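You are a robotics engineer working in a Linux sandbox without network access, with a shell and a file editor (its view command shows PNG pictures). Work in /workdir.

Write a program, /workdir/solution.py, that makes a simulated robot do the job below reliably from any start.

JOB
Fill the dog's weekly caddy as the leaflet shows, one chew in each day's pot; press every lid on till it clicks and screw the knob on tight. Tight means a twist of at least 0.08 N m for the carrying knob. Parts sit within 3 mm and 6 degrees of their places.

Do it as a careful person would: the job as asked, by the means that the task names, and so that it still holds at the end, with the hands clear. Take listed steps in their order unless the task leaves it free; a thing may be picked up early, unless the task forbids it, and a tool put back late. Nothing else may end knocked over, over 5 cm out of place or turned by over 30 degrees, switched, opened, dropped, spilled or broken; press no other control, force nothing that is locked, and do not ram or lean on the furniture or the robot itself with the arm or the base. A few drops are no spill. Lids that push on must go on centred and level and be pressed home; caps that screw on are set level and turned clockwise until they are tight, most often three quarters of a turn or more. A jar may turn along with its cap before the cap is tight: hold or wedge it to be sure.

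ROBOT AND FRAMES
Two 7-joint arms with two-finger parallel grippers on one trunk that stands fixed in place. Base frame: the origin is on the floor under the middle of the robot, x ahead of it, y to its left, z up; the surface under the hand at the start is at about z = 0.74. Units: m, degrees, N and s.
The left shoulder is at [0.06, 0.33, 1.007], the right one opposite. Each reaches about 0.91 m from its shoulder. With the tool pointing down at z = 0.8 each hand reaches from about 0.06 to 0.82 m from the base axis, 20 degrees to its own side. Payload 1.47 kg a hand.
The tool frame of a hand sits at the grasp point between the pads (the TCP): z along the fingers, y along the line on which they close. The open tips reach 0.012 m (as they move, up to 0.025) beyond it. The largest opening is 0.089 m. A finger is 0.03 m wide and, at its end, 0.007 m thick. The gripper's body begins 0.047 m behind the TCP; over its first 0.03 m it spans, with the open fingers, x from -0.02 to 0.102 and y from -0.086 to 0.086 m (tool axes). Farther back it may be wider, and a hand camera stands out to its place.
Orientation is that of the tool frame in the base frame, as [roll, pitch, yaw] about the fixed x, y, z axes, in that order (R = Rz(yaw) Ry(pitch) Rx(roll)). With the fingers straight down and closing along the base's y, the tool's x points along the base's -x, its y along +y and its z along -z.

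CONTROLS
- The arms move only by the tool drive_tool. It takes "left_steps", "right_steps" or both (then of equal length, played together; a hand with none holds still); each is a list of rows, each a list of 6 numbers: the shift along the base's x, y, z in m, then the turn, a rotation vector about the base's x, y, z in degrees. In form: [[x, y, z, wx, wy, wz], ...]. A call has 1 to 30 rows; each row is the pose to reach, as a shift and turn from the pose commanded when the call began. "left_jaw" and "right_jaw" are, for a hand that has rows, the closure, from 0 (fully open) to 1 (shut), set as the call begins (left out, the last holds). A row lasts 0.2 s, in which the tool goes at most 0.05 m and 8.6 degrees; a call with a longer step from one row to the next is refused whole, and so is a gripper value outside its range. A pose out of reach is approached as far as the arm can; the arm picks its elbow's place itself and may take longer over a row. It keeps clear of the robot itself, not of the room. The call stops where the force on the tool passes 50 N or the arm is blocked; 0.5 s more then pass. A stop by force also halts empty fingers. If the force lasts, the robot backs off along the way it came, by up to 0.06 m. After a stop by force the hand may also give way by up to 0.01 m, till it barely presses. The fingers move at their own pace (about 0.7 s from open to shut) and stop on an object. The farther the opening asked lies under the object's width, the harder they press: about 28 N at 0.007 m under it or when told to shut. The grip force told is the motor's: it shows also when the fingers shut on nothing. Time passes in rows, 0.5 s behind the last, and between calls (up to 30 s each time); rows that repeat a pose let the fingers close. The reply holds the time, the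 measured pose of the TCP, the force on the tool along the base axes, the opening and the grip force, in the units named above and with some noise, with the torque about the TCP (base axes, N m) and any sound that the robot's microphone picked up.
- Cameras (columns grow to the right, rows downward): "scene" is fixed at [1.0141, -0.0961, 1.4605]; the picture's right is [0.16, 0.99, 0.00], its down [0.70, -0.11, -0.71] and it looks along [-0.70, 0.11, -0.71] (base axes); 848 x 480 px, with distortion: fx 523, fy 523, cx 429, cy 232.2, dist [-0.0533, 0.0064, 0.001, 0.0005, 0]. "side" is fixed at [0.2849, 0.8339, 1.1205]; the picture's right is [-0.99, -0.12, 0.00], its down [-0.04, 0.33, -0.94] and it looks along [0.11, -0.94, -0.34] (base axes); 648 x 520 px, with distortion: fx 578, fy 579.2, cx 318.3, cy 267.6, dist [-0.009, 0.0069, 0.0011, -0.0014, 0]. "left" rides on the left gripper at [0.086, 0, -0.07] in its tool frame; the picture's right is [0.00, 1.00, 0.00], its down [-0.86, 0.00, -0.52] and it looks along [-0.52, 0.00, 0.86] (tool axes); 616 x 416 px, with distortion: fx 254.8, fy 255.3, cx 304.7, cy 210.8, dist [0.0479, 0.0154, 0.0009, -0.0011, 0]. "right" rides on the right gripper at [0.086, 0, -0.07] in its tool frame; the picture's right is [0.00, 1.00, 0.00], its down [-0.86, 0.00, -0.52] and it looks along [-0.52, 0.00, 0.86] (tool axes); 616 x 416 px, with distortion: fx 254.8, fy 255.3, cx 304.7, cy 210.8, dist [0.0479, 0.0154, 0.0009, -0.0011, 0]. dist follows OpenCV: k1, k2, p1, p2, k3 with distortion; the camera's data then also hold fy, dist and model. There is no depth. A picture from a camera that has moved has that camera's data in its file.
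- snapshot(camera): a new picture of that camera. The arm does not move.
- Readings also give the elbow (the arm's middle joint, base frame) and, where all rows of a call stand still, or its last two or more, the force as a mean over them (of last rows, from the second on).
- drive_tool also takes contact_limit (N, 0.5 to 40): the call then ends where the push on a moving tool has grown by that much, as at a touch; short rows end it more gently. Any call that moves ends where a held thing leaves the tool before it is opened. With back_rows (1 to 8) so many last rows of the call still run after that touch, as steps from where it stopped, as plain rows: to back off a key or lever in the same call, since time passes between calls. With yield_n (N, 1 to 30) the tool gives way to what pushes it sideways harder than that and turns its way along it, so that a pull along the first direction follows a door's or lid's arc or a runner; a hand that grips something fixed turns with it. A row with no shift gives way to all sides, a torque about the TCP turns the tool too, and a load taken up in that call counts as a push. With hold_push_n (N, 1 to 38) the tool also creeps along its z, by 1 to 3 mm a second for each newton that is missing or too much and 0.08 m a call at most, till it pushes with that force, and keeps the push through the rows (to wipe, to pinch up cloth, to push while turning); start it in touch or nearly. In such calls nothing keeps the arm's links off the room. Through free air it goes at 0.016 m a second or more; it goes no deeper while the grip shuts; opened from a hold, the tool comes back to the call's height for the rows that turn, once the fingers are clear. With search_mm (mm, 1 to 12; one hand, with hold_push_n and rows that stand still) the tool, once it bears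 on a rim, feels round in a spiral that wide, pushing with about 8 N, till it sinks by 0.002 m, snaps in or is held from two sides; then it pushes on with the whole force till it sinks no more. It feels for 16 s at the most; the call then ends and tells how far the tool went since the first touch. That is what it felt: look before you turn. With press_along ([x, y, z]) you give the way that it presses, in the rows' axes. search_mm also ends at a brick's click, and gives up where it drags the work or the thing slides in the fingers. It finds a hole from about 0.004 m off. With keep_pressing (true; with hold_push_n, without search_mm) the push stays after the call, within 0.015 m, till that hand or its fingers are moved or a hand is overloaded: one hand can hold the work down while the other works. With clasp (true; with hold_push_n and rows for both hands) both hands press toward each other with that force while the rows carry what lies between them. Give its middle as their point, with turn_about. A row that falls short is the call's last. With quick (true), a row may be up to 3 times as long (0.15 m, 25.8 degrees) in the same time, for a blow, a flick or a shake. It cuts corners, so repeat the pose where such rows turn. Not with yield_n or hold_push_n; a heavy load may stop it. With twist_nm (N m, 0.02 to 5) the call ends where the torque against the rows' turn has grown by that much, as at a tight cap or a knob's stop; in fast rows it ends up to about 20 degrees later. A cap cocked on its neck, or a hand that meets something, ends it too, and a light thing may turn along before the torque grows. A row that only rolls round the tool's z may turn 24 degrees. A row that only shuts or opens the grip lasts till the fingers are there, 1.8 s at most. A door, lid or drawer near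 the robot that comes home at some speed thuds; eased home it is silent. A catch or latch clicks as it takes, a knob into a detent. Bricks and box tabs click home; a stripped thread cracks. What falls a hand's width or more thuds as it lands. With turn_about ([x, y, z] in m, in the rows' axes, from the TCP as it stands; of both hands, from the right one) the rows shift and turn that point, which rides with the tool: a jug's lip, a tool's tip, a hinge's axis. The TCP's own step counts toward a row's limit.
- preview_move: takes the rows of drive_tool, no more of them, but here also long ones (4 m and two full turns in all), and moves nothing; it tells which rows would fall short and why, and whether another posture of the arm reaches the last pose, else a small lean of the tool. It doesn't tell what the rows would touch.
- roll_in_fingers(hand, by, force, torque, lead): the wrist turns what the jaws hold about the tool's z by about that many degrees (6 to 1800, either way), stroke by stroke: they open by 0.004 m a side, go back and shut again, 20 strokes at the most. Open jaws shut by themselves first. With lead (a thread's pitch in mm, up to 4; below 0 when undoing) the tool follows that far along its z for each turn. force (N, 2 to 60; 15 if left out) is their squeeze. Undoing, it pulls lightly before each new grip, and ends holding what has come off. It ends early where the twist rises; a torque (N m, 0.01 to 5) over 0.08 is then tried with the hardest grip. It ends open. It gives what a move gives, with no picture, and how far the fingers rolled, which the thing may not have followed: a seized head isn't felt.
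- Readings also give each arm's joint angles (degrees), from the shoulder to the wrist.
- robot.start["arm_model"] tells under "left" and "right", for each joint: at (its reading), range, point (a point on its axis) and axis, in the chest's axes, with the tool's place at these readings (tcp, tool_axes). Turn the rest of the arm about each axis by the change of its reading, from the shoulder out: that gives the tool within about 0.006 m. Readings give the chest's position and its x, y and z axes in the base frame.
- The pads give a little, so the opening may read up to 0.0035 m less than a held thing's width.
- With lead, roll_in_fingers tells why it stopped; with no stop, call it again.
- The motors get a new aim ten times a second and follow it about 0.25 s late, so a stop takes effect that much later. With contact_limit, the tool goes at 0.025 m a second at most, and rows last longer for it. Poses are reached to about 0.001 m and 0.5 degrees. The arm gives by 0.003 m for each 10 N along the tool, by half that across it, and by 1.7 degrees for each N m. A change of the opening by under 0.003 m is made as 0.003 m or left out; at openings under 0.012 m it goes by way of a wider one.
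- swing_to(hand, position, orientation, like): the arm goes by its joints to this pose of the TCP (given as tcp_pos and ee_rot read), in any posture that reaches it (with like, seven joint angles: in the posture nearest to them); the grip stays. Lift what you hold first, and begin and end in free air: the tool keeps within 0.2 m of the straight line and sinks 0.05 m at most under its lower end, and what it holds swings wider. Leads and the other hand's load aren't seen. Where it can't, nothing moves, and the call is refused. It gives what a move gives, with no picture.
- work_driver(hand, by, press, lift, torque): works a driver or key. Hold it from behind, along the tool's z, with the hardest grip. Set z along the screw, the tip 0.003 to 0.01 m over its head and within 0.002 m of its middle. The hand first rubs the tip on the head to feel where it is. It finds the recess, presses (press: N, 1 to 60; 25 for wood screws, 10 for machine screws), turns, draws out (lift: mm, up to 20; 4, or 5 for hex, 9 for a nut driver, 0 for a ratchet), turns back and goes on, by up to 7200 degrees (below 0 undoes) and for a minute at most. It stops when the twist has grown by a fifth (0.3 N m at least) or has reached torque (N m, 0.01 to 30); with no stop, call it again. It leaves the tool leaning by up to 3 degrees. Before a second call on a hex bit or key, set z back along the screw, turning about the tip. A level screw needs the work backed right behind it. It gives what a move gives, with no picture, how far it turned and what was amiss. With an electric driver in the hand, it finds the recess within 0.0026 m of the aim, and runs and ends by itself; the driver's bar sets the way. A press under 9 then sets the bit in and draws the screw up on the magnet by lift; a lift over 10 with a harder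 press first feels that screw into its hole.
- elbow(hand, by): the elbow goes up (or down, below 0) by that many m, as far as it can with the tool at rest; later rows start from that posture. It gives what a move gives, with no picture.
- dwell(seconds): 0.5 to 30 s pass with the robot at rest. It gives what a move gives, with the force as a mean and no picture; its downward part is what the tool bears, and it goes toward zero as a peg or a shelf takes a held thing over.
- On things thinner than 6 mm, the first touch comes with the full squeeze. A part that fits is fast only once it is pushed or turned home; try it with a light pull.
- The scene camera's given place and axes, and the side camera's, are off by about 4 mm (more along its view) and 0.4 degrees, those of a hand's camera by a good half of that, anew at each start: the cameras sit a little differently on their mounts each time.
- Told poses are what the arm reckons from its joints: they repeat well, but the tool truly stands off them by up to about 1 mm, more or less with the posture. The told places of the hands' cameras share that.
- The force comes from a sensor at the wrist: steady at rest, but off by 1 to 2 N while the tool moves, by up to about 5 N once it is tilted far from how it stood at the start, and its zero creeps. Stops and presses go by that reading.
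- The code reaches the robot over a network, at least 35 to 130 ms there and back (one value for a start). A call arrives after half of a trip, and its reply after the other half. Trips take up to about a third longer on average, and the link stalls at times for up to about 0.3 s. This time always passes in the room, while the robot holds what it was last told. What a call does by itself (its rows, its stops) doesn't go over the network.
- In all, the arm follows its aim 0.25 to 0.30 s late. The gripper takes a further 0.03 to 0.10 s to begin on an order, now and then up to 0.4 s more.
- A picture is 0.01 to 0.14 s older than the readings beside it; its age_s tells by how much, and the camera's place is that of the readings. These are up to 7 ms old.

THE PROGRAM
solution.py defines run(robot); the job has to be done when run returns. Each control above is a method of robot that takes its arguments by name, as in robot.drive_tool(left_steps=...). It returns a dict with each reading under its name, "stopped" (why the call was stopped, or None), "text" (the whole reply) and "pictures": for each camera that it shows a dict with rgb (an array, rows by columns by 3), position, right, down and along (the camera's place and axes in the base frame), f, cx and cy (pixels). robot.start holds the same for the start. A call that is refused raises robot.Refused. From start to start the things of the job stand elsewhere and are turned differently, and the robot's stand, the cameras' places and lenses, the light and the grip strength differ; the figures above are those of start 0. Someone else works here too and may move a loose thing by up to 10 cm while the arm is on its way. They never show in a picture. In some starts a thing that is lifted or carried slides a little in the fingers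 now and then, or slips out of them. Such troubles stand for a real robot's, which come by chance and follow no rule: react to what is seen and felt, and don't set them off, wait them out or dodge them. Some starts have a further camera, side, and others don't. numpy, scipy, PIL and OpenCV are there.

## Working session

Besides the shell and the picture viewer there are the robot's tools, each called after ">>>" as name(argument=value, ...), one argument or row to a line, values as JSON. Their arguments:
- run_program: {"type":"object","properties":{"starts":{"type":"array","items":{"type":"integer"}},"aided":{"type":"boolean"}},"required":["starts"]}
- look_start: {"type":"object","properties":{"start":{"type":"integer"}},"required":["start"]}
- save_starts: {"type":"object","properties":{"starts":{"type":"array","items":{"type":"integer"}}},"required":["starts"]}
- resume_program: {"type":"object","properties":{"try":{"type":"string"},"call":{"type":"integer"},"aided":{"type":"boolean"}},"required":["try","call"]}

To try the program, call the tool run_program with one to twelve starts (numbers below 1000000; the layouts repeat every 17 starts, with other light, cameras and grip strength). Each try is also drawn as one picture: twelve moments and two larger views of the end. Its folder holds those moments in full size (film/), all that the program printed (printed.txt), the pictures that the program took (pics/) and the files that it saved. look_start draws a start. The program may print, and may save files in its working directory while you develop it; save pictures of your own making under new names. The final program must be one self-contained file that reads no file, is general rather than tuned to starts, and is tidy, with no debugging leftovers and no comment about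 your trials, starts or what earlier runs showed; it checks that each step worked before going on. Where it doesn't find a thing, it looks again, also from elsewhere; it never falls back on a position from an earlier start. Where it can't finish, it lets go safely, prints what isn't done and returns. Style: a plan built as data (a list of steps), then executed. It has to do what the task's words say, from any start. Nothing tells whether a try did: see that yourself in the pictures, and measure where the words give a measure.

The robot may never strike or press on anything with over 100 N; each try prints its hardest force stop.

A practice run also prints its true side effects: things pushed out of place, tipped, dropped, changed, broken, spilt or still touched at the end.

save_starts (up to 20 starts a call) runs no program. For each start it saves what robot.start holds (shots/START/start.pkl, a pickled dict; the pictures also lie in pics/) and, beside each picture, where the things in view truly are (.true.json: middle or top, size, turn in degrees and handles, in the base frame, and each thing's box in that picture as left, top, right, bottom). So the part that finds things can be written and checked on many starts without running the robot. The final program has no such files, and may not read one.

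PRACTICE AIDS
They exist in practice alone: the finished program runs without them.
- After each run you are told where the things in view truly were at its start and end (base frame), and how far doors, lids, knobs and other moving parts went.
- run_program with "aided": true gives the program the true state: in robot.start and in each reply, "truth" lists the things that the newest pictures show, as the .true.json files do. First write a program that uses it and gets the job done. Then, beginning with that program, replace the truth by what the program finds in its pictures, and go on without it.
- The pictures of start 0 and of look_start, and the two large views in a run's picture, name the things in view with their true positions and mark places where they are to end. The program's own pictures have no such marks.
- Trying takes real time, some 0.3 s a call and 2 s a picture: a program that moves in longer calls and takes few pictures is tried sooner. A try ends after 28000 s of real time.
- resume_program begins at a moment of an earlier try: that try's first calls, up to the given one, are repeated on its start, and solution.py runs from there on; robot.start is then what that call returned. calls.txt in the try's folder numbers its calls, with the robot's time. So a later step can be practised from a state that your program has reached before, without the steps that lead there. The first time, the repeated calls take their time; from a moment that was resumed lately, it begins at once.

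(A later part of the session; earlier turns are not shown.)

```bash
cd /workdir && cat src/b_parts.py
```

```text
# ---------------------------------------------------------------- the loose parts

@dataclass(eq=False)
class Kind:
    """A sort of part: its convex pieces about its middle, and its colour beside the board's."""
    name: str
    pieces: list
    width: float
    height: float
    bite: float
    light: tuple
    hue: tuple
    chroma: tuple

    @property
    def is_chew(self):
        return self.name.endswith("chew")

    @property
    def points(self):
        return np.concatenate(self.pieces)


def rounded_cube(side, radius):
    ball = unit(np.array([[x, y, z] for x in (0, 1) for y in (0, 1) for z in (0, 1)][1:], float)) * radius
    return np.concatenate([(ball + side / 2 - radius) * [x, y, z] for x in (-1, 1) for y in (-1, 1) for z in (-1, 1)])


def turned_shape(*rings):
    return np.concatenate([circle(radius, z) for radius, z in rings])


CUBE = [rounded_cube(0.017, 0.0032)]
JOINT = Kind("joint chew", CUBE, 0.017, 0.017, 0.007, (-9, -0.02), (-43, -22), (0.36, 0.9))
PROBIOTIC = Kind("probiotic chew", CUBE, 0.017, 0.017, 0.007, (-9, 9), (-135, -85), (0.45, 9))
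SALMON = Kind("salmon chew", CUBE, 0.017, 0.017, 0.007, (-0.7, 9), (-24, 5), (0.36, 0.8))
LID = Kind("lid", [turned_shape((0.022, -0.0055), (0.022, 0.005), (0.021, 0.006))],
           0.044, 0.012, 0.0095, (0.3, 9), (-999, 999), (-9, 0.3))
KNOB = Kind("knob", [turned_shape((0.0153, 0.0003), (0.0164, 0.0014), (0.0164, 0.0121), (0.0135, 0.015)),
                     turned_shape((0.0109, -0.015), (0.0117, -0.0142), (0.0117, 0.0003))],
            0.0334, 0.030, 0.0135, (-9, 0.2), (-70, 10), (0.05, 0.22))
LID_WINDOW, LID_SEAT = circle(0.0168, 0.006), -0.002
KINDS = (JOINT, PROBIOTIC, SALMON, LID, KNOB)


@dataclass(eq=False)
class Part:
    kind: Kind
    pose: Pose
    score: float = 1.0
    setbacks: int = 0
    taker: object = None


class Bench:
    """The caddy and the board that it is cleated to, as one hand reckons them."""

    def __init__(self, caddy):
        self.caddy = caddy
        self.board = caddy @ Pose(np.array([BOARD_SHIFT, 0, BOARD_H]))
        self.board_colour = np.array([75.0, 80.0, 80.0])

    def on_board(self, points, margin=0.0):
        return (abs(self.board.local(points)[..., :2]) < np.array(BOARD_HALF) - margin).all(-1)

    def ground(self, points, margin=0.0):
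        return TABLE_Z + BOARD_H * self.on_board(points, margin)

    def leaflet_gap(self, points):
        """The leaflet stands behind the board and leans back."""
        local = self.board.local(points)
        return (BOARD_HALF[0] + 0.015 + local[:, 2] * np.tan(np.radians(26)) - local[:, 0]).min()


def hide(view, points):
    hull = cv2.convexHull(np.clip(view.project(points), -2000, 2000).astype(np.int32))
    cv2.fillConvexPoly(view.hidden, hull, 1)


def box(xs, ys, zs):
    return np.array([[x, y, z] for x in xs for y in ys for z in zs], float)


def hide_fingers(view, tool, opening):
    half, tip = opening / 2, tip_reach(opening)
    for side in (-1, 1):
        hide(view, tool.apply(box((-0.016, 0.017), (side * (half + 0.001), side * (half + 0.010)), (tip + 0.001, 0))))
        hide(view, tool.apply(box((-0.016, 0.017), (side * half, side * (half + 0.016)), (tip - 0.018, tip - 0.06))))
        hide(view, tool.apply(box((-0.016, 0.019), (side * half, side * (half + 0.03)), (tip - 0.04, tip - 0.07))))
    view.hidden[-25:] = 1


def measure_tones(view, bench):
    """Gives the view each pixel's lightness, redness and blueness beside the board's."""
    spots = bench.board.apply(box(np.linspace(-0.15, 0.15, 31), np.linspace(-0.31, 0.31, 63), [0]))
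    pixels = view.project(spots[flat_distance(spots, bench.caddy.pos) > 0.11])
    pixels = pixels[view.shows(pixels)]
    if len(pixels):
        colours = view.sample(pixels[None])[0]
        greyish = (abs(np.log((colours[:, 0] + 4) / (colours[:, 2] + 4))) < 0.35) & (colours[:, 1] > 30)
        if greyish.sum() > 40:
            bench.board_colour = np.median(colours[greyish], 0)
    ratio = np.log((cv2.GaussianBlur(view.rgb, (0, 0), 0.7) + 4) / (bench.board_colour + 4)).astype(np.float32)
    view.tones = ratio[..., 1], ratio[..., 0] - ratio[..., 1], ratio[..., 2] - ratio[..., 1]
    view.maps = {}
    rows, columns = view.hidden.shape
    coarse = np.stack(np.meshgrid(np.arange(1.5, columns, 4), np.arange(1.5, rows, 4)), -1)
    off_board = ~bench.on_board(view.on_plane(coarse, bench.board.pos[2]), -0.006)
    view.off_board = cv2.resize(off_board.astype(np.float32), (columns, rows))


def likeness(view, kind):
    """How much each pixel looks like this kind of part, 0 to 1."""
    def between(values, limits, soft):
        return np.clip(0.5 + np.minimum(values - limits[0], limits[1] - values) / soft, 0, 1)

    if kind not in view.maps:
        light, red, blue = view.tones
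        if kind is KNOB:
            red, blue = cv2.GaussianBlur(red, (0, 0), 1.2), cv2.GaussianBlur(blue, (0, 0), 1.2)
        chroma = np.hypot(red, blue)
        match = (between(light, kind.light, 0.3) * between(np.degrees(np.arctan2(blue, red)), kind.hue, 10)
                 * between(chroma, kind.chroma, 0.05 if kind is KNOB else 0.2))
        if kind is KNOB:
            dark = between(light - 0.8 * view.off_board, (-9, -0.55), 0.3)
            match = np.maximum(match, dark * between(chroma, (-9, 0.36), 0.1))
        view.maps[kind] = match.astype(np.float32)
    return view.maps[kind]


def ring_mean(image, seen, inner, outer, cell):
    """The image's mean over a ring round each cell, and the share of that ring that is seen."""
    n = int(outer / cell) + 1
    radius = np.hypot(*np.mgrid[-n:n + 1, -n:n + 1]) * cell
    ring = ((radius >= inner) & (radius <= outer)).astype(np.float32)
    total, share = (cv2.filter2D(a, -1, ring / ring.sum(), borderType=cv2.BORDER_CONSTANT)
                    for a in (image * seen, seen))
    return total / np.maximum(share, 0.05), share


def spot_parts(view, bench, margin=0.0):
    """The parts that the view shows round the caddy, at their rough places."""
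    cell, board, caddy = 0.002, bench.board, bench.caddy
    xs, ys = np.arange(-0.3, 0.28, cell), np.arange(-0.66, 0.66, cell)
    plane = board.apply(np.stack(np.meshgrid(xs, ys, [0], indexing="ij"), -1)[:, :, 0])
    allowed = ((xs > -BOARD_HALF[0] - 0.036 - margin) & (xs < BOARD_HALF[0] + 0.012 + margin))[:, None]
    allowed = allowed & (flat_distance(plane, caddy.pos) > BASE_R + 0.008)
    allowed &= flat_distance(plane, view.pose.pos) < 1.25 * (view.pose.pos[2] - board.pos[2])
    behind = np.zeros_like(view.hidden)
    for piece in [turned_shape((BASE_R + 0.009, BOARD_H), (BASE_R, BASE_H))] + [
            pot_offset(day) + turned_shape((0.022, -0.026), (0.023, 0.005)) for day in DAYS]:
        cv2.fillConvexPoly(behind, cv2.convexHull(np.clip(view.project(caddy.apply(piece)), -2000, 2000)
                                                  .astype(np.int32)), 1)
    parts = []
    for kind in KINDS:
        points = plane + UP * kind.height * (0.5 if kind.is_chew else 0.65)
        pixels = view.project(points)
        seen = (view.shows(pixels) & (view.sample(pixels, behind) == 0)).astype(np.float32)
        match = view.sample(pixels, likeness(view, kind))
        radius = kind.width / 2
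        body, share = ring_mean(match, seen, 0.7 * radius if kind is LID else 0, 0.9 * radius, cell)
        around, _ = ring_mean(match, seen, radius + 0.007, radius + 0.014, cell)
        score = cv2.GaussianBlur((body - around) * np.clip((share - 0.5) / 0.4, 0, 1), (0, 0), 1.0)
        peaks = (score == ndimage.maximum_filter(score, int(1.5 * kind.width / cell) | 1)) & (score > 0.3) & allowed
        for i, j in zip(*np.nonzero(peaks)):
            pos = points[i, j]
            if not bench.on_board(pos, -0.3 * radius):
                pos = view.on_plane(pixels[i, j], pos[2] - BOARD_H * (0.4 if kind is LID else 1))
            parts.append(Part(kind, Pose(pos - UP * kind.height * (0 if kind.is_chew else 0.15)), score[i, j]))
    return [p for p in parts if not any(
        q.kind is LID and p.kind is KNOB and flat_distance(p.pose.pos, q.pose.pos) < 0.022 for q in parts)]


def outward(pixels, along):
    normals = unit(along[:, ::-1] * [1, -1])
    return normals * np.sign(((pixels - pixels.mean(0)) * normals).sum(1))[:, None]


def outline(view, kind, pose, spacing=3.0):
    """Points of a part that lie on its silhouette in the view, with their outward normals."""
    hulls = []
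    for piece in kind.pieces:
        pixels = view.project(pose.apply(piece)).astype(np.float32)
        order = cv2.convexHull(pixels, returnPoints=False)[:, 0]
        hulls.append((piece[order], pixels[order]))
    points, normals = [], []
    for corners, pixels in hulls:
        sides = np.roll(pixels, -1, 0) - pixels
        lengths = np.maximum(np.linalg.norm(sides, axis=1), 1e-6)
        marks = np.linspace(0, lengths.sum(), int(np.clip(lengths.sum() / spacing, 8, 100)), endpoint=False)
        index = np.searchsorted(np.cumsum(lengths), marks, "right").clip(0, len(lengths) - 1)
        part = ((marks - np.cumsum(lengths)[index]) / lengths[index] + 1)[:, None]
        at = pixels[index] + part * sides[index]
        free = [all(other is pixels or cv2.pointPolygonTest(other, p.tolist(), True) < -1 for _, other in hulls)
                for p in at]
        points.append((corners[index] + part * (np.roll(corners, -1, 0) - corners)[index])[free])
        normals.append(outward(at, sides[index])[free])
    return np.concatenate(points), np.concatenate(normals)


def part_edges(view, kind, pose, reach, coarse=False, held=False):
    """A part's edges: coarsely by its colour, else by any contrast. Its foot is lost in shadow unless held."""
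    points, normals = outline(view, kind, pose)
    if not held:
        lit = points @ pose.rot[2] > (kind.points @ pose.rot[2]).min() + 0.4 * kind.height
        points, normals = points[lit], normals[lit]
    if coarse:
        return find_edges(view, pose, points, normals, reach, likeness(view, kind), 0.08)
    if kind is LID:
        pixels = view.project(pose.apply(LID_WINDOW))
        points = np.r_[points, LID_WINDOW]
        normals = np.r_[normals, outward(pixels, np.roll(pixels, -1, 0) - np.roll(pixels, 1, 0))]
    return find_edges(view, pose, points, normals, reach, view.rgb, 2.5)


def fit_part(views, kind, pose, spreads, coarse=(9, 6, 4), fine=(3, 2), held=False):
    """The pose that puts the part's outline on its edges in the views, and the share of it that fits."""
    for stage, reach in enumerate(coarse + fine):
        edges = [part_edges(view, kind, pose, reach, stage < len(coarse), held) for view in views]
        if sum(e.clear.sum() for e in edges) < 10:
            return pose, 0.0
        pose = pose.nudged(solve(lambda s: np.concatenate([e.errors(pose.nudged(s)) for e in edges]),
                                 spreads, max(0.6, reach / 4)))
    return pose, min(agreement([part_edges(view, kind, pose, 3, held=held)], pose, 1.2)[1] for view in views)


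def resting(kind, pos, rot, floor):
    return Pose(np.r_[pos[:2], floor - (kind.points @ rot[2]).min()], rot)


def locate(views, part, bench):
    """The part's exact pose from close views: flat on the board or the table, else leaning or lying."""
    kind, pos = part.kind, part.pose.pos
    floors = {bench.ground(pos, margin) for margin in (-0.012, 0.005)}
    spin = 30 if kind.is_chew else 0
    fits = []
    for floor, yaw in product(floors, (0, 30, 60) if kind.is_chew else (0,)):
        pose, share = fit_part(views, kind, resting(kind, pos, turn(UP, yaw), floor), [10, 10, 0.3, 0, 0, spin])
        fits.append((resting(kind, pose.pos, pose.rot, floor), share))
    flat = max(fits, key=lambda fit: fit[1])
    if flat[1] > (0.6 if kind.is_chew else 0.9):
        return flat
    tilt = 73 if kind is KNOB else 27
    guesses = [Pose(pos, turn(level(way), tilt) @ flat[0].rot) for way in range(0, 360, 45 if kind is KNOB else 90)]
    loose = max((fit_part(views, kind, guess, [10, 10, 10, 20, 20, spin], (9, 6, 4, 4)) for guess in guesses),
                key=lambda fit: fit[1])
    return loose if loose[1] > flat[1] + 0.1 and angle_between(loose[0].axis, UP) > 8 else flat


def locate_held(view, tool, part):
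    """The pose, in the tool's frame, of a part between the fingers; it may have slid or tipped on the pads."""
    seen = copy(view)
    seen.pose = tool.inverse() @ view.pose
    spreads = [3, 0.5, 0, 0, 0 if part.kind.is_chew else 3, 0]
    fits = [fit_part([seen], part.kind, part.pose.nudged(np.array([slide, 0, 0, 0, 0, 0.0])), spreads, (),
                     (2, 2) if part.kind.is_chew else (4, 3, 2), held=True)
            for slide in (0, 1.5, -1.5, 3, -3, 4.5, -4.5, 6, -6)]
    best = max(fits, key=lambda fit: fit[1])
    return fits[0] if fits[0][1] > best[1] - 0.15 else best


def refit_caddy(view, caddy, closed):
    """The caddy's pose as this very view has it, from the open pots' rims and the closed pots' lids."""
    def edges_at(pose, reach):
        edges = [rim_edges(view, pose, day, reach) for day in DAYS if day not in closed]
        for day in closed:
            lid = pot_offset(day) + LID_SEAT * UP
            edges.append(part_edges(view, LID, pose @ Pose(lid), reach))
            edges[-1].points = edges[-1].points + lid
        return edges

    for reaches, spreads in (((5, 3, 2), [2, 2, 0.5, 0, 0, 0.5]), ((14, 9, 5, 3, 2), [8, 8, 0.5, 0, 0, 5])):
        pose = caddy
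        for reach in reaches:
            edges = edges_at(pose, reach)
            pose = pose.nudged(solve(lambda s: np.concatenate([e.errors(pose.nudged(s)) for e in edges]),
                                     spreads, max(0.4, reach / 5)))
        count, share = agreement(edges_at(pose, 3), pose)
        if count >= 25 and share > 0.6:
            return pose
    return None


def chew_seat(day):
    """A chew's place on its pot's floor, in the caddy's frame."""
    return Pose(pot_offset(day) + (POT_FLOOR_H + JOINT.height / 2 - RIM_H) * UP)


def locate_in_pot(view, caddy, day, kind):
    """A chew's pose in its pot, seen from above, and how much of its top shows there (0 to 1)."""
    seat = caddy @ chew_seat(day)
    grid = np.moveaxis(np.mgrid[-36:37, -36:37], 0, -1) * 0.0004
    top = seat.apply(np.dstack([grid, np.full(grid.shape[:2], kind.height / 2 - 0.003)]))
    inside = np.linalg.norm(grid, axis=-1) < POT_INNER_R - 0.001
    match, spots = view.sample(view.project(top), likeness(view, kind))[inside], grid[inside]

    def square(values):
        x, y, yaw, half = values
        beyond = abs((1000 * spots - [x, y]) @ turn(UP, yaw)[:2, :2]) - (half - 2.5)
        return 1 / (1 + np.exp((np.linalg.norm(np.maximum(beyond, 0), axis=1) - 2.5) / 0.35))

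    middle, half = 1000 * match @ spots / max(match.sum(), 1), 500 * kind.width
    fit = min((least_squares(lambda v: np.r_[square(v) - match, 2 * (v[3] - half)], [*middle, yaw, half],
                             loss="soft_l1", f_scale=0.3, x_scale=[1, 1, 8, 1], max_nfev=25)
               for yaw in (-30, 0, 30)), key=lambda result: result.cost).x
    shape = square(fit)
    pose = seat @ Pose(np.r_[fit[:2] / 1000, 0], turn(UP, wrap(fit[2], 90)))
    return pose, (shape @ match) / max(shape.sum(), 1)
```

```bash
cd /workdir && cat src/c_hand.py src/d_grips.py
```

```text
# ---------------------------------------------------------------- the arms

FULL_OPENING = 0.0888
ARM_SPAN, ARM_FOLD, WRIST_BACK, WRIST_ASIDE = 0.649, 0.145, 0.247, 0.076
CAMERA_AT = np.array([0.086, 0.0, -0.07])
TRAVEL_H = 0.125


class Setback(Exception):
    """A step did not go as planned."""


class Impossible(Exception):
    """A step cannot be done, however often it is tried."""


def tool_rot(facing, lean=0.0):
    """Fingers down and the camera looking toward `facing`; `lean` tips it about the closing line."""
    return turn(UP, facing) @ TOOL_DOWN @ turn([0, 1, 0], lean)


def tip_reach(opening):
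    """How far the finger tips stand out beyond the TCP; the fingers ride on 55 mm links."""
    return np.sqrt(0.055 ** 2 - (opening / 2 - 0.0089) ** 2) - 0.03


def facing_of(rot):
    return heading(-(swing(rot[:, 2], -UP) @ rot)[:, 0])


class Hand:
    """One arm with its gripper and camera."""

    def __init__(self, robot, side):
        self.robot, self.side = robot, side
        self.sign = 1 if side == "left" else -1
        self.reply = robot.start
        self.shoulder = np.array(robot.start["chest position"]) + robot.start["arm_model"][side]["point"][0]
        self.mount = Pose(np.zeros(3))
        self.bench = self.held = None
        self.sounds, self.bad_poses = [], []
        self.cramped = False

    def read(self, name):
        return self.reply[f"{self.side}_{name}"]

    @property
    def pose(self):
        return Pose(np.array(self.read("tcp_pos"), float),
                    Rotation.from_euler("xyz", self.read("ee_rot"), degrees=True).as_matrix())

    @property
    def opening(self):
        return self.read("grip_width")

    def bearing(self, pos):
        return heading(pos - self.shoulder)

    def winding(self, pose):
        """The wrist's turn, 0 to 360; both ends have the camera on the shoulder's side."""
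        return (facing_of(pose.rot) - self.bearing(pose.pos)) % 360

    def spare_reach(self, pose):
        arm = pose.pos - WRIST_BACK * pose.axis - self.shoulder
        along = arm @ pose.axis
        span = np.hypot(along, np.linalg.norm(arm - along * pose.axis) - WRIST_ASIDE)
        return min(ARM_SPAN - span, span - ARM_FOLD)

    def can_reach(self, pose, spare=0.012):
        return self.spare_reach(pose) > spare and 25 <= self.winding(pose) <= 335

    def strain(self, pose):
        """A cost for poses near the end of the arm's reach, and for those like one that went wrong."""
        alike = sum(pose.is_near(bad, 0.06, 14) for bad in self.bad_poses)
        return 60 * max(0, 0.03 - self.spare_reach(pose)) + 1.5 * alike

    def within_reach(self, pose, spare=0.015):
        """The pose, drawn toward the shoulder or away from it as far as is needed to reach it."""
        inward = level(self.bearing(pose.pos)) * np.sign(0.45 - flat_distance(pose.pos, self.shoulder))
        for _ in range(100):
            if self.spare_reach(pose) > spare:
                break
            pose = pose.shifted(0.004 * inward)
        return pose

    def note(self, reply):
        self.reply = reply
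        if reply.get("heard"):
            self.sounds.append(str(reply["heard"]))
        return reply["stopped"]

    def drive(self, rows, opening=None, **limits):
        """Plays rows that count from the pose last commanded; returns why they stopped, if they did."""
        order = {f"{self.side}_steps": [[float(v) for v in row] for row in rows]}
        if opening is not None:
            order[f"{self.side}_jaw"] = float(np.clip(1 - opening / FULL_OPENING, 0, 1))
        return self.note(self.robot.drive_tool(**order, **limits))

    def shift(self, by, step=0.03, rest=0, **options):
        count = max(1, int(np.ceil(np.linalg.norm(by) / step)))
        return self.drive([np.r_[by * min(1, (i + 1) / count), 0, 0, 0] for i in range(count + rest)], **options)

    def set_opening(self, opening):
        self.drive([np.zeros(6)] * 3, opening)

    def path(self, goals, step):
        """Poses through the goals, a row apart, turning the way that the wrist's range allows."""
        start, poses = self.pose, []
        joint = 180 + self.sign * self.read("joint angles")[6]
        wound = joint + wrap(self.winding(start) - joint)
        for goal in goals:
            spin = self.winding(goal) - wound + wrap(self.bearing(goal.pos) - self.bearing(start.pos))
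            tilts = [Rotation.from_matrix(swing(-UP, p.axis)).as_rotvec(degrees=True) for p in (start, goal)]
            count = int(np.ceil(max(1, np.linalg.norm(goal.pos - start.pos) / step,
                                    np.hypot(spin, 1.3 * np.linalg.norm(tilts[1] - tilts[0])) / 7.5)))
            for t in np.arange(1, count + 1) / count:
                rot = turn((1 - t) * tilts[0] + t * tilts[1], 1) @ tool_rot(facing_of(start.rot) + t * spin)
                poses.append(Pose((1 - t) * start.pos + t * goal.pos, rot))
            start, wound = goal, self.winding(goal)
        return poses

    def move(self, *goals, step=0.04, rest=1, **options):
        """Goes through the goals; returns why it stopped, if it did."""
        start = self.pose
        poses = self.path(goals, step)
        poses += poses[-1:] * rest
        for first in range(0, len(poses), 22):
            part = poses[first:first + 22]
            stopped = self.drive([np.r_[p.pos - start.pos, Rotation.from_matrix(p.rot @ start.rot.T)
                                        .as_rotvec(degrees=True)] for p in part], **options)
            if stopped:
                return stopped
            start = part[-1]
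        return None

    def go(self, *goals, **options):
        """A move through free air that has to arrive."""
        for _ in range(2):
            stopped = self.move(*goals, **options)
            if stopped:
                raise Setback(f"the {self.side} hand was {stopped}")
            if self.pose.is_near(goals[-1], 0.0025, 2):
                return
            goals = goals[-1:]
        if not self.pose.is_near(goals[-1], 0.004, 3):
            self.bad_poses.append(goals[-1])
            self.cramped = True
            raise Setback(f"the {self.side} hand fell short of its goal")

    def travel(self, goal, **options):
        """Up, across above the caddy, and down to the goal."""
        here, clear = self.pose, TABLE_Z + TRAVEL_H
        over = [self.within_reach(p.at_height(clear), 0.005) for p in (here, goal) if p.pos[2] < clear - 0.005]
        self.go(*over, goal, **options)

    def camera_over(self, point, height, facing, ahead=0.3):
        """A pose with the camera `height` above the point and `ahead` times that before it."""
        rot = tool_rot(facing)
        return self.within_reach(Pose(point + height * (UP - ahead * level(facing)) - rot @ CAMERA_AT, rot))

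    def inward(self, point, winding=90):
        """The facing that has the camera on the side of the robot's middle."""
        return self.bearing(point) + self.sign * winding

    @property
    def home(self):
        spot = np.array([0.34, self.sign * 0.44, TABLE_Z + 0.25])
        return Pose(spot, tool_rot(self.inward(spot)))

    def park(self):
        if np.linalg.norm(self.pose.pos - self.home.pos) > 0.02:
            self.travel(self.home, step=0.048)

    def straighten(self):
        """Swings to the parking place with the elbow upright and the wrist well within its range."""
        home = self.home
        like = [float(-self.sign * self.bearing(home.pos)), -35, 0, 135, 0, 80, -90]
        angles = Rotation.from_matrix(home.rot).as_euler("xyz", degrees=True)
        self.note(self.robot.swing_to(hand=self.side, position=home.pos.tolist(),
                                      orientation=angles.tolist(), like=like))
        self.cramped = False

    def back_off(self, by, **options):
        self.shift(-by * self.pose.axis, 0.015, **options)

    def touch(self, goal, beyond=0.004):
        """Feels down to the goal and a little beyond; returns how far above it something was met."""
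        self.move(goal.shifted(-beyond * UP), step=0.003, contact_limit=5)
        return self.pose.pos[2] - goal.pos[2]

    def is_holding(self):
        return self.held is not None and abs(self.opening - self.held.kind.width) < 0.0045

    def look(self):
        view = View(self.robot.snapshot(camera=self.side)["pictures"][self.side], self.mount)
        hide_fingers(view, self.pose, self.opening)
        measure_tones(view, self.bench)
        return view


# ---------------------------------------------------------------- choosing how to hold a part

FINGER_HALF = 0.015
JAW_PLAY = 0.014
LEAST_BITE = 0.0038
SMALL_LEANS = (0, 6, -6, 12, -12)
LARGE_LEANS = (20, -20, 28, -28, 36, -36, 44, -44)


@dataclass
class Seat:
    """Where a part is to go: its pose, the facings that suit, and what stands near."""
    pose: Pose
    facings: np.ndarray
    obstacles: np.ndarray


@dataclass
class Grip:
    """The tool's poses for taking a part and for setting it on its seat."""
    cost: float
    pick: Pose
    place: Pose
    seat: Seat


def finger_points(opening):
    half, tip = opening / 2, tip_reach(opening)
    return np.concatenate([box(np.linspace(-FINGER_HALF, FINGER_HALF, 7), side * (half + np.array([0, thick])),
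                               [tip - back]) for side in (-1, 1) for back, thick in
                           ((0, 0.007), (0.01, 0.009), (0.02, 0.015), (0.04, 0.025))])


def body_points(opening):
    links = box((-0.02, 0.02), np.linspace(-1, 1, 5) * (opening / 2 + 0.042), (-0.047, -0.08))
    camera = box((0.06, 0.105), (-0.03, 0, 0.03), (-0.047, -0.11))
    return np.concatenate([links, camera, circle(0.052, -0.085, 12), circle(0.052, -0.2, 12)])


def column(pos, radius, top):
    return [pos[0], pos[1], radius, top]


def obstacles_of(caddy, parts, pots=()):
    """Upright cylinders (x, y, radius, top) round the caddy, the given pots and the loose parts."""
    table = caddy.pos[2]
    columns = [column(caddy.pos, BASE_R + 0.008, table + BASE_H), column(caddy.pos, POST_R, table + STUD_H)]
    columns += [column(caddy.apply(pot_offset(day)), LID.width / 2, table + RIM_H + 0.004) for day in pots]
    for part in parts:
        points = part.pose.apply(part.kind.points)
        columns.append(column(part.pose.pos, flat_distance(points, part.pose.pos).max(), points[:, 2].max()))
    return np.array(columns)


def clearance(points, obstacles):
    beside = flat_distance(points[:, None], obstacles[:, :3]) - obstacles[:, 2]
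    return np.maximum(beside, points[:, 2:] - obstacles[:, 3]).min()


def holds(hand, kind, seat, lean, picking=False):
    """The tool's poses that hold a part on that seat with this lean, each with its cost."""
    found, opening, bench = [], kind.width + JAW_PLAY, hand.bench
    fingers, body = np.r_[finger_points(opening), finger_points(kind.width)], body_points(opening)
    for facing in seat.facings:
        rot = tool_rot(facing, lean)
        tool = seat.pose @ Pose((kind.height / 2 - kind.bite) * UP - tip_reach(kind.width) * rot[:, 2], rot)
        tilt = angle_between(tool.axis, -UP)
        if tilt > 50:
            continue
        points = tool.apply(fingers)
        floor = bench.ground(points, -0.004) + 0.001
        back = max(0.0, (floor - points[:, 2]).max() / -tool.axis[2])
        tool = tool.shifted(-back * tool.axis)
        if back > (kind.bite - LEAST_BITE if picking else 0.007):
            continue
        if not (hand.can_reach(tool) and hand.can_reach(tool.at_height(TABLE_Z + TRAVEL_H), 0.004)):
            continue
        housing = tool.apply(body)
        gap = min(clearance(tool.apply(fingers), seat.obstacles), clearance(housing, seat.obstacles) - 0.005,
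                  (housing[:, 2] - bench.ground(housing)).min() - 0.008, bench.leaflet_gap(housing) + 0.005)
        if gap > 0.001:
            cost = (400 * max(0, 0.012 - gap) + 500 * back + hand.strain(tool)
                    + 0.02 * max(0, abs(hand.winding(tool) - 180) - 110 + tilt) + 0.02 * tilt)
            found.append((cost, tool))
    return found


def any_facing(kind):
    return np.arange(0, 360, 90 if kind.is_chew else 15)


def best_grip(hand, part, others, seats, leans):
    """The cheapest way for this hand to take the part to one of the seats; None if there is none."""
    source = Seat(part.pose, any_facing(part.kind), obstacles_of(hand.bench.caddy, others, DAYS))
    best, wound = None, hand.winding(hand.pose)
    for lean in leans:
        if best and best.cost < 0.15 * abs(lean):
            break
        picks = holds(hand, part.kind, source, lean, picking=True)
        places = [(seat, *place) for seat in seats for place in holds(hand, part.kind, seat, lean)] if picks else []
        for (pick_cost, pick), (seat, place_cost, place) in product(picks, places):
            turning = abs(hand.winding(pick) - wound) / 2 + abs(hand.winding(place) - hand.winding(pick))
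            cost = pick_cost + place_cost + 0.15 * abs(lean) + 0.003 * turning
            if best is None or cost < best.cost:
                best = Grip(cost, pick, place, seat)
    return best


def final_seat(caddy, kind, day):
    """A chew's seat is above its pot's floor, where the fingers have to let go."""
    if kind is KNOB:
        return Seat(caddy @ Pose((STUD_H + kind.height / 2 - 0.0035) * UP), any_facing(kind),
                    obstacles_of(caddy, [], DAYS)[2:])
    if kind is LID:
        across = heading(pot_offset(day)) + 90
        return Seat(caddy @ Pose(pot_offset(day) + LID_SEAT * UP),
                    across + np.array([0, 15, -15, 30, -30, 180, 195, 165, 210, 150]),
                    obstacles_of(caddy, [], [other for other in DAYS if other != day]))
    return Seat(caddy @ Pose(pot_offset(day)), any_facing(kind), obstacles_of(caddy, []))


def free_seats(hand, taker, part, others):
    """Free spots on the board, near the part, from which the taker can get at it easily."""
    kind, caddy = part.kind, hand.bench.caddy
    spots = hand.bench.board.apply(box(np.arange(-0.12, 0.09, 0.02), np.arange(-0.28, 0.29, 0.02), [kind.height / 2]))
    obstacles = obstacles_of(caddy, others, DAYS)
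    room = (flat_distance(spots[:, None], obstacles[:, :3]) - obstacles[:, 2]).min(1)
    reach = np.array([min(h.spare_reach(Pose(spot + 0.03 * UP, TOOL_DOWN)) for h in (hand, taker)) for spot in spots])
    cost = (flat_distance(spots, part.pose.pos) + 10 * np.maximum(0, 0.055 - room) + 10 * np.maximum(0, 0.06 - reach)
            + 3 * np.maximum(0, 0.33 - spots[:, 0]))
    return [Seat(Pose(spots[i], caddy.rot), np.arange(0, 360, 90 if kind.is_chew else 30), obstacles)
            for i in np.argsort(cost)[:3] if room[i] > kind.width / 2 + 0.005]


def ease_of_seating(hand, kind, day):
    """The cost of this hand's best hold at a part's final seat."""
    seat = final_seat(hand.bench.caddy, kind, day)
    return min((cost + 0.15 * abs(lean) for lean in SMALL_LEANS for cost, _ in holds(hand, kind, seat, lean)),
               default=np.inf)


def fingertip(point, facing, lean, opening):
    """The tool's pose that has the middle of the finger ends, or their lower edge if it leans, on the point."""
    rot = tool_rot(facing, lean)
    return Pose(point - rot @ [-FINGER_HALF * np.sign(lean), 0, tip_reach(opening)], rot)


def best_touch(hand, point, leans, opening, spin=0.0):
    """The handiest way to lay the finger ends on the point and turn by `spin` there: facing and lean."""
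    options, wound = [], hand.winding(hand.pose)
    for (rank, lean), winding in product(enumerate(leans), range(75, 300, 15)):
        facing = hand.bearing(point) + winding
        tools = [fingertip(point, facing + by, lean, opening) for by in (0, spin)]
        if (all(hand.can_reach(tool) for tool in tools + [tools[0].at_height(TABLE_Z + TRAVEL_H)])
                and min(hand.bench.leaflet_gap(tool.apply(body_points(opening))) for tool in tools) > 0):
            cost = (rank + sum(map(hand.strain, tools)) + 0.003 * abs(winding - wound)
                    + 0.02 * max(0, abs(winding + spin / 2 - 180) + abs(spin) / 2 - 110 + abs(lean)))
            options.append((cost, facing, lean))
    if not options:
        raise Setback(f"the {hand.side} hand cannot reach the spot")
    return min(options)[1:]


def best_view(hand, point, height):
    """The handiest pose that has the camera straight above the point."""
    def cost(pose):
        return (100 * flat_distance(pose.apply(CAMERA_AT), point) + hand.strain(pose)
                + 100 * max(0, 0.01 - hand.bench.leaflet_gap(pose.apply(body_points(0.03))))
                + 0.01 * abs(hand.winding(pose) - hand.winding(hand.pose)))

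    return min((hand.camera_over(point, height, hand.bearing(point) + winding, 0.03)
                for winding in range(60, 301, 15)), key=cost)
```

```bash
cd /workdir && sed -n 1,290p src/e_job.py
```

```text
# ---------------------------------------------------------------- the job

SQUEEZE = 0.007
HOVER = 0.05
ATTEMPTS = 8
PRESS_OPENING, PRESS_FORCES = 0.030, (20, 29, 38)
KNOB_PITCH, KNOB_TOP_H, KNOB_TWIST = 1.25, 0.094, 0.15
SWEEPS = (((0.02, 0.24), 0.27, 0.0, 0.5),  # where across the board, how high, margin round it, least score
          ((0.12, 0.36), 0.22, 0.05, 0.42),
          ((0.0, 0.2, 0.42), 0.33, 0.12, 0.35))
STILL = [np.zeros(6)]


class Job:
    """What is known of the table, and the things that the hands can do on it."""

    def __init__(self, robot):
        self.robot = robot
        self.hands = [Hand(robot, side) for side in ("left", "right")]
        self.hand = self.hands[0]
        self.parts, self.closed = [], []
        self.tries, self.last_look = 0, None
        self.let_fall = self.knob_started = False

    def use(self, hand):
        for other in self.hands:
            if other is not hand:
                other.park()
        self.hand = hand

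    # -------- looking

    def picture(self, camera):
        return View(self.robot.snapshot(camera=camera)["pictures"][camera])

    def find_caddy(self):
        """The caddy's rough pose from the fixed camera or, failing that, from the hands' cameras too."""
        views = [self.picture("scene")]
        for hand in self.hands:
            caddy = spot_caddy(views)
            if caddy is not None:
                return caddy
            self.use(hand)
            hand.travel(hand.camera_over(np.array([0.52, 0.05 * hand.sign, TABLE_Z]), 0.35, hand.sign * 90, 0))
            views.append(self.picture(hand.side))
        caddy = spot_caddy(views)
        if caddy is None:
            raise Setback("the caddy was not found")
        return caddy

    def survey(self, _):
        """Finds the caddy, learns how each camera sits on its hand, and takes stock of the parts."""
        caddy = None if self.tries else spot_caddy([View(p) for p in self.robot.start["pictures"].values()])
        for hand in self.hands:
            hand.straighten()
        caddy, self.parts = caddy or self.find_caddy(), []
        for hand in self.hands:
            self.use(hand)
            hand.bench = Bench(caddy)
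            centre, views = caddy.pos + RIM_H * UP, []
            for winding, height, aside in ((230, 0.17, 0.05), (150, 0.15, -0.05), (70, 0.16, 0.04)):
                facing = hand.inward(centre, winding)
                hand.travel(hand.camera_over(centre + aside * level(facing + 90), height, facing, 0.25), step=0.048)
                views.append(hand.look())
            sweep = self.sweep(0)
            hand.mount, exact, share = calibrate(views + sweep[:1], caddy)
            trace("calibrated", hand.side, exact, hand.mount, share)  #dev
            if share < 0.6:
                raise Setback("the caddy's pots could not be made out")
            hand.bench = Bench(exact)
            for view in sweep:
                view.pose = view.told @ hand.mount
                measure_tones(view, hand.bench)
                self.take_stock(view)
        trace("stock", [(p.kind.name[:5], p.pose.pos[:2]) for p in self.parts])  #dev

    def sweep(self, round_):
        """Pictures of the hand's half of the board from above."""
        hand, views = self.hand, []
        offsets, height = SWEEPS[round_][:2]
        for offset in offsets:
            spot = hand.bench.board.apply([0, hand.sign * offset, 0])
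            hand.travel(hand.camera_over(spot, height, hand.sign * 90, 0), step=0.048)
            views.append(hand.look())
        return views

    def take_stock(self, view, margin=0.0, least=0.5):
        """Adds what the view shows to the known parts; returns those parts."""
        seen = []
        for part in sorted(spot_parts(view, self.hand.bench, margin), key=lambda p: -p.score):
            if part.score > least and all(flat_distance(part.pose.pos, p.pose.pos) > 0.016 for p in seen):
                seen.append(part)
        for part in seen:
            known = [p for p in self.parts if flat_distance(part.pose.pos, p.pose.pos) < 0.016]
            if any(p.kind is not part.kind and p.score > part.score for p in known):
                continue
            for old in known:
                part.setbacks, part.taker = max(part.setbacks, old.setbacks), old.taker
            self.parts = [p for p in self.parts if p not in known] + [part]
        return [part for part in seen if part in self.parts]

    def search(self, kind):
        """The known parts of this kind; if there is none, looks again, more widely each time."""
        for round_, hand in [*product(range(len(SWEEPS)), self.hands), (None, None)]:
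            found = [part for part in self.parts if part.kind is kind]
            if found:
                return found
            if hand is None:
                raise Impossible(f"no {kind.name} was found")
            self.use(hand)
            for view in self.sweep(round_):
                self.take_stock(view, *SWEEPS[round_][2:])

    def track_caddy(self, view):
        """The caddy's pose as this view has it; it has some play in its cleats."""
        known = self.hand.bench.caddy
        caddy = refit_caddy(view, known, self.closed)
        trace("refit", caddy)  #dev
        if caddy is None:
            rough = spot_caddy([view, self.picture("scene")])
            caddy = rough and refit_caddy(view, rough, self.closed)
        if caddy is None:
            raise Setback("the caddy could not be made out")
        change = caddy.at_height(TABLE_Z) @ known.inverse()
        for hand in self.hands:
            hand.bench.caddy = change @ hand.bench.caddy
        if not caddy.is_near(known, 0.015, 12):
            raise Setback("the caddy has moved")
        return caddy

    def look_in_pot(self, step):
        """The pose of the chew in the step's pot (None if it is empty), and the pose that it should have."""
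        hand = self.hand
        floor = hand.bench.caddy.apply(chew_seat(step.day).pos)
        hand.travel(best_view(hand, floor, 0.16), opening=0.0)
        view = hand.look()
        caddy = self.track_caddy(view)
        pose, share = locate_in_pot(view, caddy, step.day, step.kind)
        seat = caddy @ chew_seat(step.day)
        trace("INPOT", step.day, pose.pos - seat.pos, wrap(heading(pose.rot[:, 0]) - heading(seat.rot[:, 0]), 90), share, "true", true_offset(step))  #dev
        return (pose if share > 0.6 else None), seat

    # -------- taking and carrying

    def choose(self, step):
        """The hand and the part that suit the step best, and the hand that can best seat that part."""
        def cost(hand, part):
            pos = part.pose.pos
            short = 0.03 - hand.spare_reach(Pose(pos + 0.05 * UP, TOOL_DOWN))
            return (min(ease[hand], 6) + min(9, 80 * max(0, short)) + 8 * max(0, -hand.sign * pos[1])
                    + flat_distance(pos, hand.bench.caddy.pos) + part.setbacks + 0.3 * (hand is not self.hand)
                    - 10 * (part.taker is hand and part.setbacks < 2))

        parts = self.search(step.kind)
        ease = {hand: ease_of_seating(hand, step.kind, step.day) for hand in self.hands}
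        return (*min(product(self.hands, parts), key=lambda pair: cost(*pair)), min(self.hands, key=ease.get))

    def plan_grip(self, part, step, taker):
        """A grip that takes the part to its place or, failing that, to a free spot to be taken up afresh."""
        hand, others = self.hand, [p for p in self.parts if p is not part]
        direct = best_grip(hand, part, others, [final_seat(hand.bench.caddy, step.kind, step.day)], SMALL_LEANS)
        if direct and (direct.cost < 5 or part.taker is hand):
            return direct, True
        staged = best_grip(hand, part, others, free_seats(hand, taker, part, others), SMALL_LEANS + LARGE_LEANS)
        if direct and (not staged or direct.cost < staged.cost + 4):
            return direct, True
        if not staged:
            raise Setback(f"the {hand.side} hand has no way to grip the {part.kind.name}")
        return staged, False

    def find_again(self, part):
        """Looks at a part from above; returns it, as it lies now, and the view."""
        hand, kind, expected = self.hand, part.kind, part.pose.pos
        hand.travel(hand.camera_over(expected, 0.18, hand.inward(expected, 75), 0.1), step=0.048,
                    opening=kind.width + JAW_PLAY)
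        view = hand.look()
        self.parts.remove(part)
        margin = max(0.0, abs(hand.bench.board.local(expected)[0]) - BOARD_HALF[0] - 0.025)
        near = [p for p in self.take_stock(view, margin, 0.45)
                if p.kind is kind and flat_distance(p.pose.pos, expected) < 0.03]
        if not near:
            raise Setback(f"the {kind.name} is no longer where it was")
        found = min(near, key=lambda p: flat_distance(p.pose.pos, expected))
        found.setbacks, found.taker = part.setbacks + 1, part.taker
        found.pose, share = locate([view], found, hand.bench)
        trace("above", kind.name, found.pose, share, compare(found))  #dev
        return found, view

    def approach(self, part, step, taker):
        """Looks at the part from above, then from just over the grip; returns it, exactly placed, and the grip."""
        hand = self.hand
        part, above = self.find_again(part)
        grip, direct = self.plan_grip(part, step, taker)
        for _ in range(3):
            hover = grip.pick.shifted(-HOVER * grip.pick.axis)
            hand.travel(hover)
            close = hand.look()
            pose, share = locate([above, close], part, hand.bench)
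            trace("hover", part.kind.name, pose, share, compare(Part(part.kind, pose)))  #dev
            if share < 0.5:
                self.parts.remove(part)
                self.take_stock(close)
                raise Setback(f"the {part.kind.name} has moved")
            part.pose = pose
            grip, direct = self.plan_grip(part, step, taker)
            if hover.is_near(grip.pick.shifted(-HOVER * grip.pick.axis), 0.012, 35):
                break
        else:
            hand.travel(grip.pick.shifted(-HOVER * grip.pick.axis))
        trace("grip", hand.side, direct, grip.cost, grip.pick, grip.place, hand.winding(grip.pick), hand.winding(grip.place))  #dev
        return part, grip, direct

    def close_on(self, part):
        """Shuts the fingers on the part and works out how it then sits between them."""
        hand, kind = self.hand, part.kind
        hand.set_opening(kind.width - SQUEEZE)
        lying = hand.pose.inverse() @ part.pose
        across = max((lying.rot[:, i] * sign for i in (0, 1) for sign in (1, -1)), key=lambda side: side[1])
        square = swing(across, np.array([0, 1, 0])) if kind.is_chew else swing(lying.axis, lying.axis * [1, 0, 1])
        hand.held = Part(kind, Pose(lying.pos * [1, 0, 1], square @ lying.rot))
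        trace("closed", hand.opening, hand.read("grasp_force"), hand.read("force"), hand.held.pose)  #dev
        if not hand.is_holding():
            hand.set_opening(kind.width + JAW_PLAY)
            hand.held = None
            raise Setback(f"the fingers missed the {kind.name}")

    def pick(self, part, grip):
        hand = self.hand
        hand.go(*(grip.pick.shifted(-back * grip.pick.axis) for back in (HOVER - 0.01, 0.025)), step=0.02)
        hand.move(grip.pick, step=0.005, contact_limit=5)
        if not hand.pose.is_near(grip.pick, 0.0025, 3):
            hand.bad_poses.append(grip.pick)
            raise Setback(f"the fingers met something before they were round the {part.kind.name}")
        self.close_on(part)
        self.parts.remove(part)
        hand.go(grip.pick.shifted(-0.015 * grip.pick.axis), step=0.008, rest=0)

    def aim(self, place, seat):
        """The tool's pose, near `place`, that has the held part upright on the seat."""
        held = self.hand.held.pose
        rot = swing(place.rot @ held.axis, UP) @ place.rot
        return Pose(seat - rot @ held.pos, rot)

    def let_go(self, wider=JAW_PLAY, back=0.03):
        hand = self.hand
        hand.set_opening(hand.held.kind.width + wider)
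        hand.held = None
        hand.back_off(back)

    def set_down(self, place, seat, taker=None):
        """Stands the held part on a free spot of the board."""
        hand, tool = self.hand, self.aim(place, seat.pose.pos)
        hand.travel(tool.shifted(0.02 * UP))
        hand.touch(tool, 0.005)
        self.parts.append(Part(hand.held.kind, Pose((hand.pose @ hand.held.pose).pos), taker=taker))
        self.let_go()

    def set_aside(self):
        """Finds a free spot for the held part and stands it there."""
        hand = self.hand
        part = Part(hand.held.kind, hand.pose @ hand.held.pose)
        lean = np.degrees(np.arctan2(hand.held.pose.axis[0], -hand.held.pose.axis[2]))
        options = [(cost + 0.003 * abs(hand.winding(place) - hand.winding(hand.pose)), place, seat)
                   for seat in free_seats(hand, hand, part, self.parts)
                   for cost, place in holds(hand, part.kind, seat, lean)]
        if not options:
            raise Setback(f"there is no room to put the {part.kind.name} down")
        self.set_down(*min(options, key=lambda option: option[0])[1:])

    def bring(self, step):
        """Fetches a part, by way of a free spot if need be; returns the tool's rough pose for seating it."""
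        for _ in range(3):
            hand, part, taker = self.choose(step)
            self.use(hand)
            part, grip, direct = self.approach(part, step, taker)
            self.pick(part, grip)
            if direct:
                return grip.place
            self.set_down(grip.place, grip.seat, taker)
        raise Setback(f"no grip was found that brings the {step.kind.name} to its place")

    def line_up(self, place, step):
        """Measures the held part and the caddy in one picture; returns the tool's pose for seating the part."""
        hand = self.hand
        hand.travel(place.at_height(max(TABLE_Z + TRAVEL_H, place.pos[2] + 0.025)))
        if not hand.is_holding():
            raise Setback(f"the {step.kind.name} has slipped out")
        view, expected = hand.look(), hand.held.pose
```

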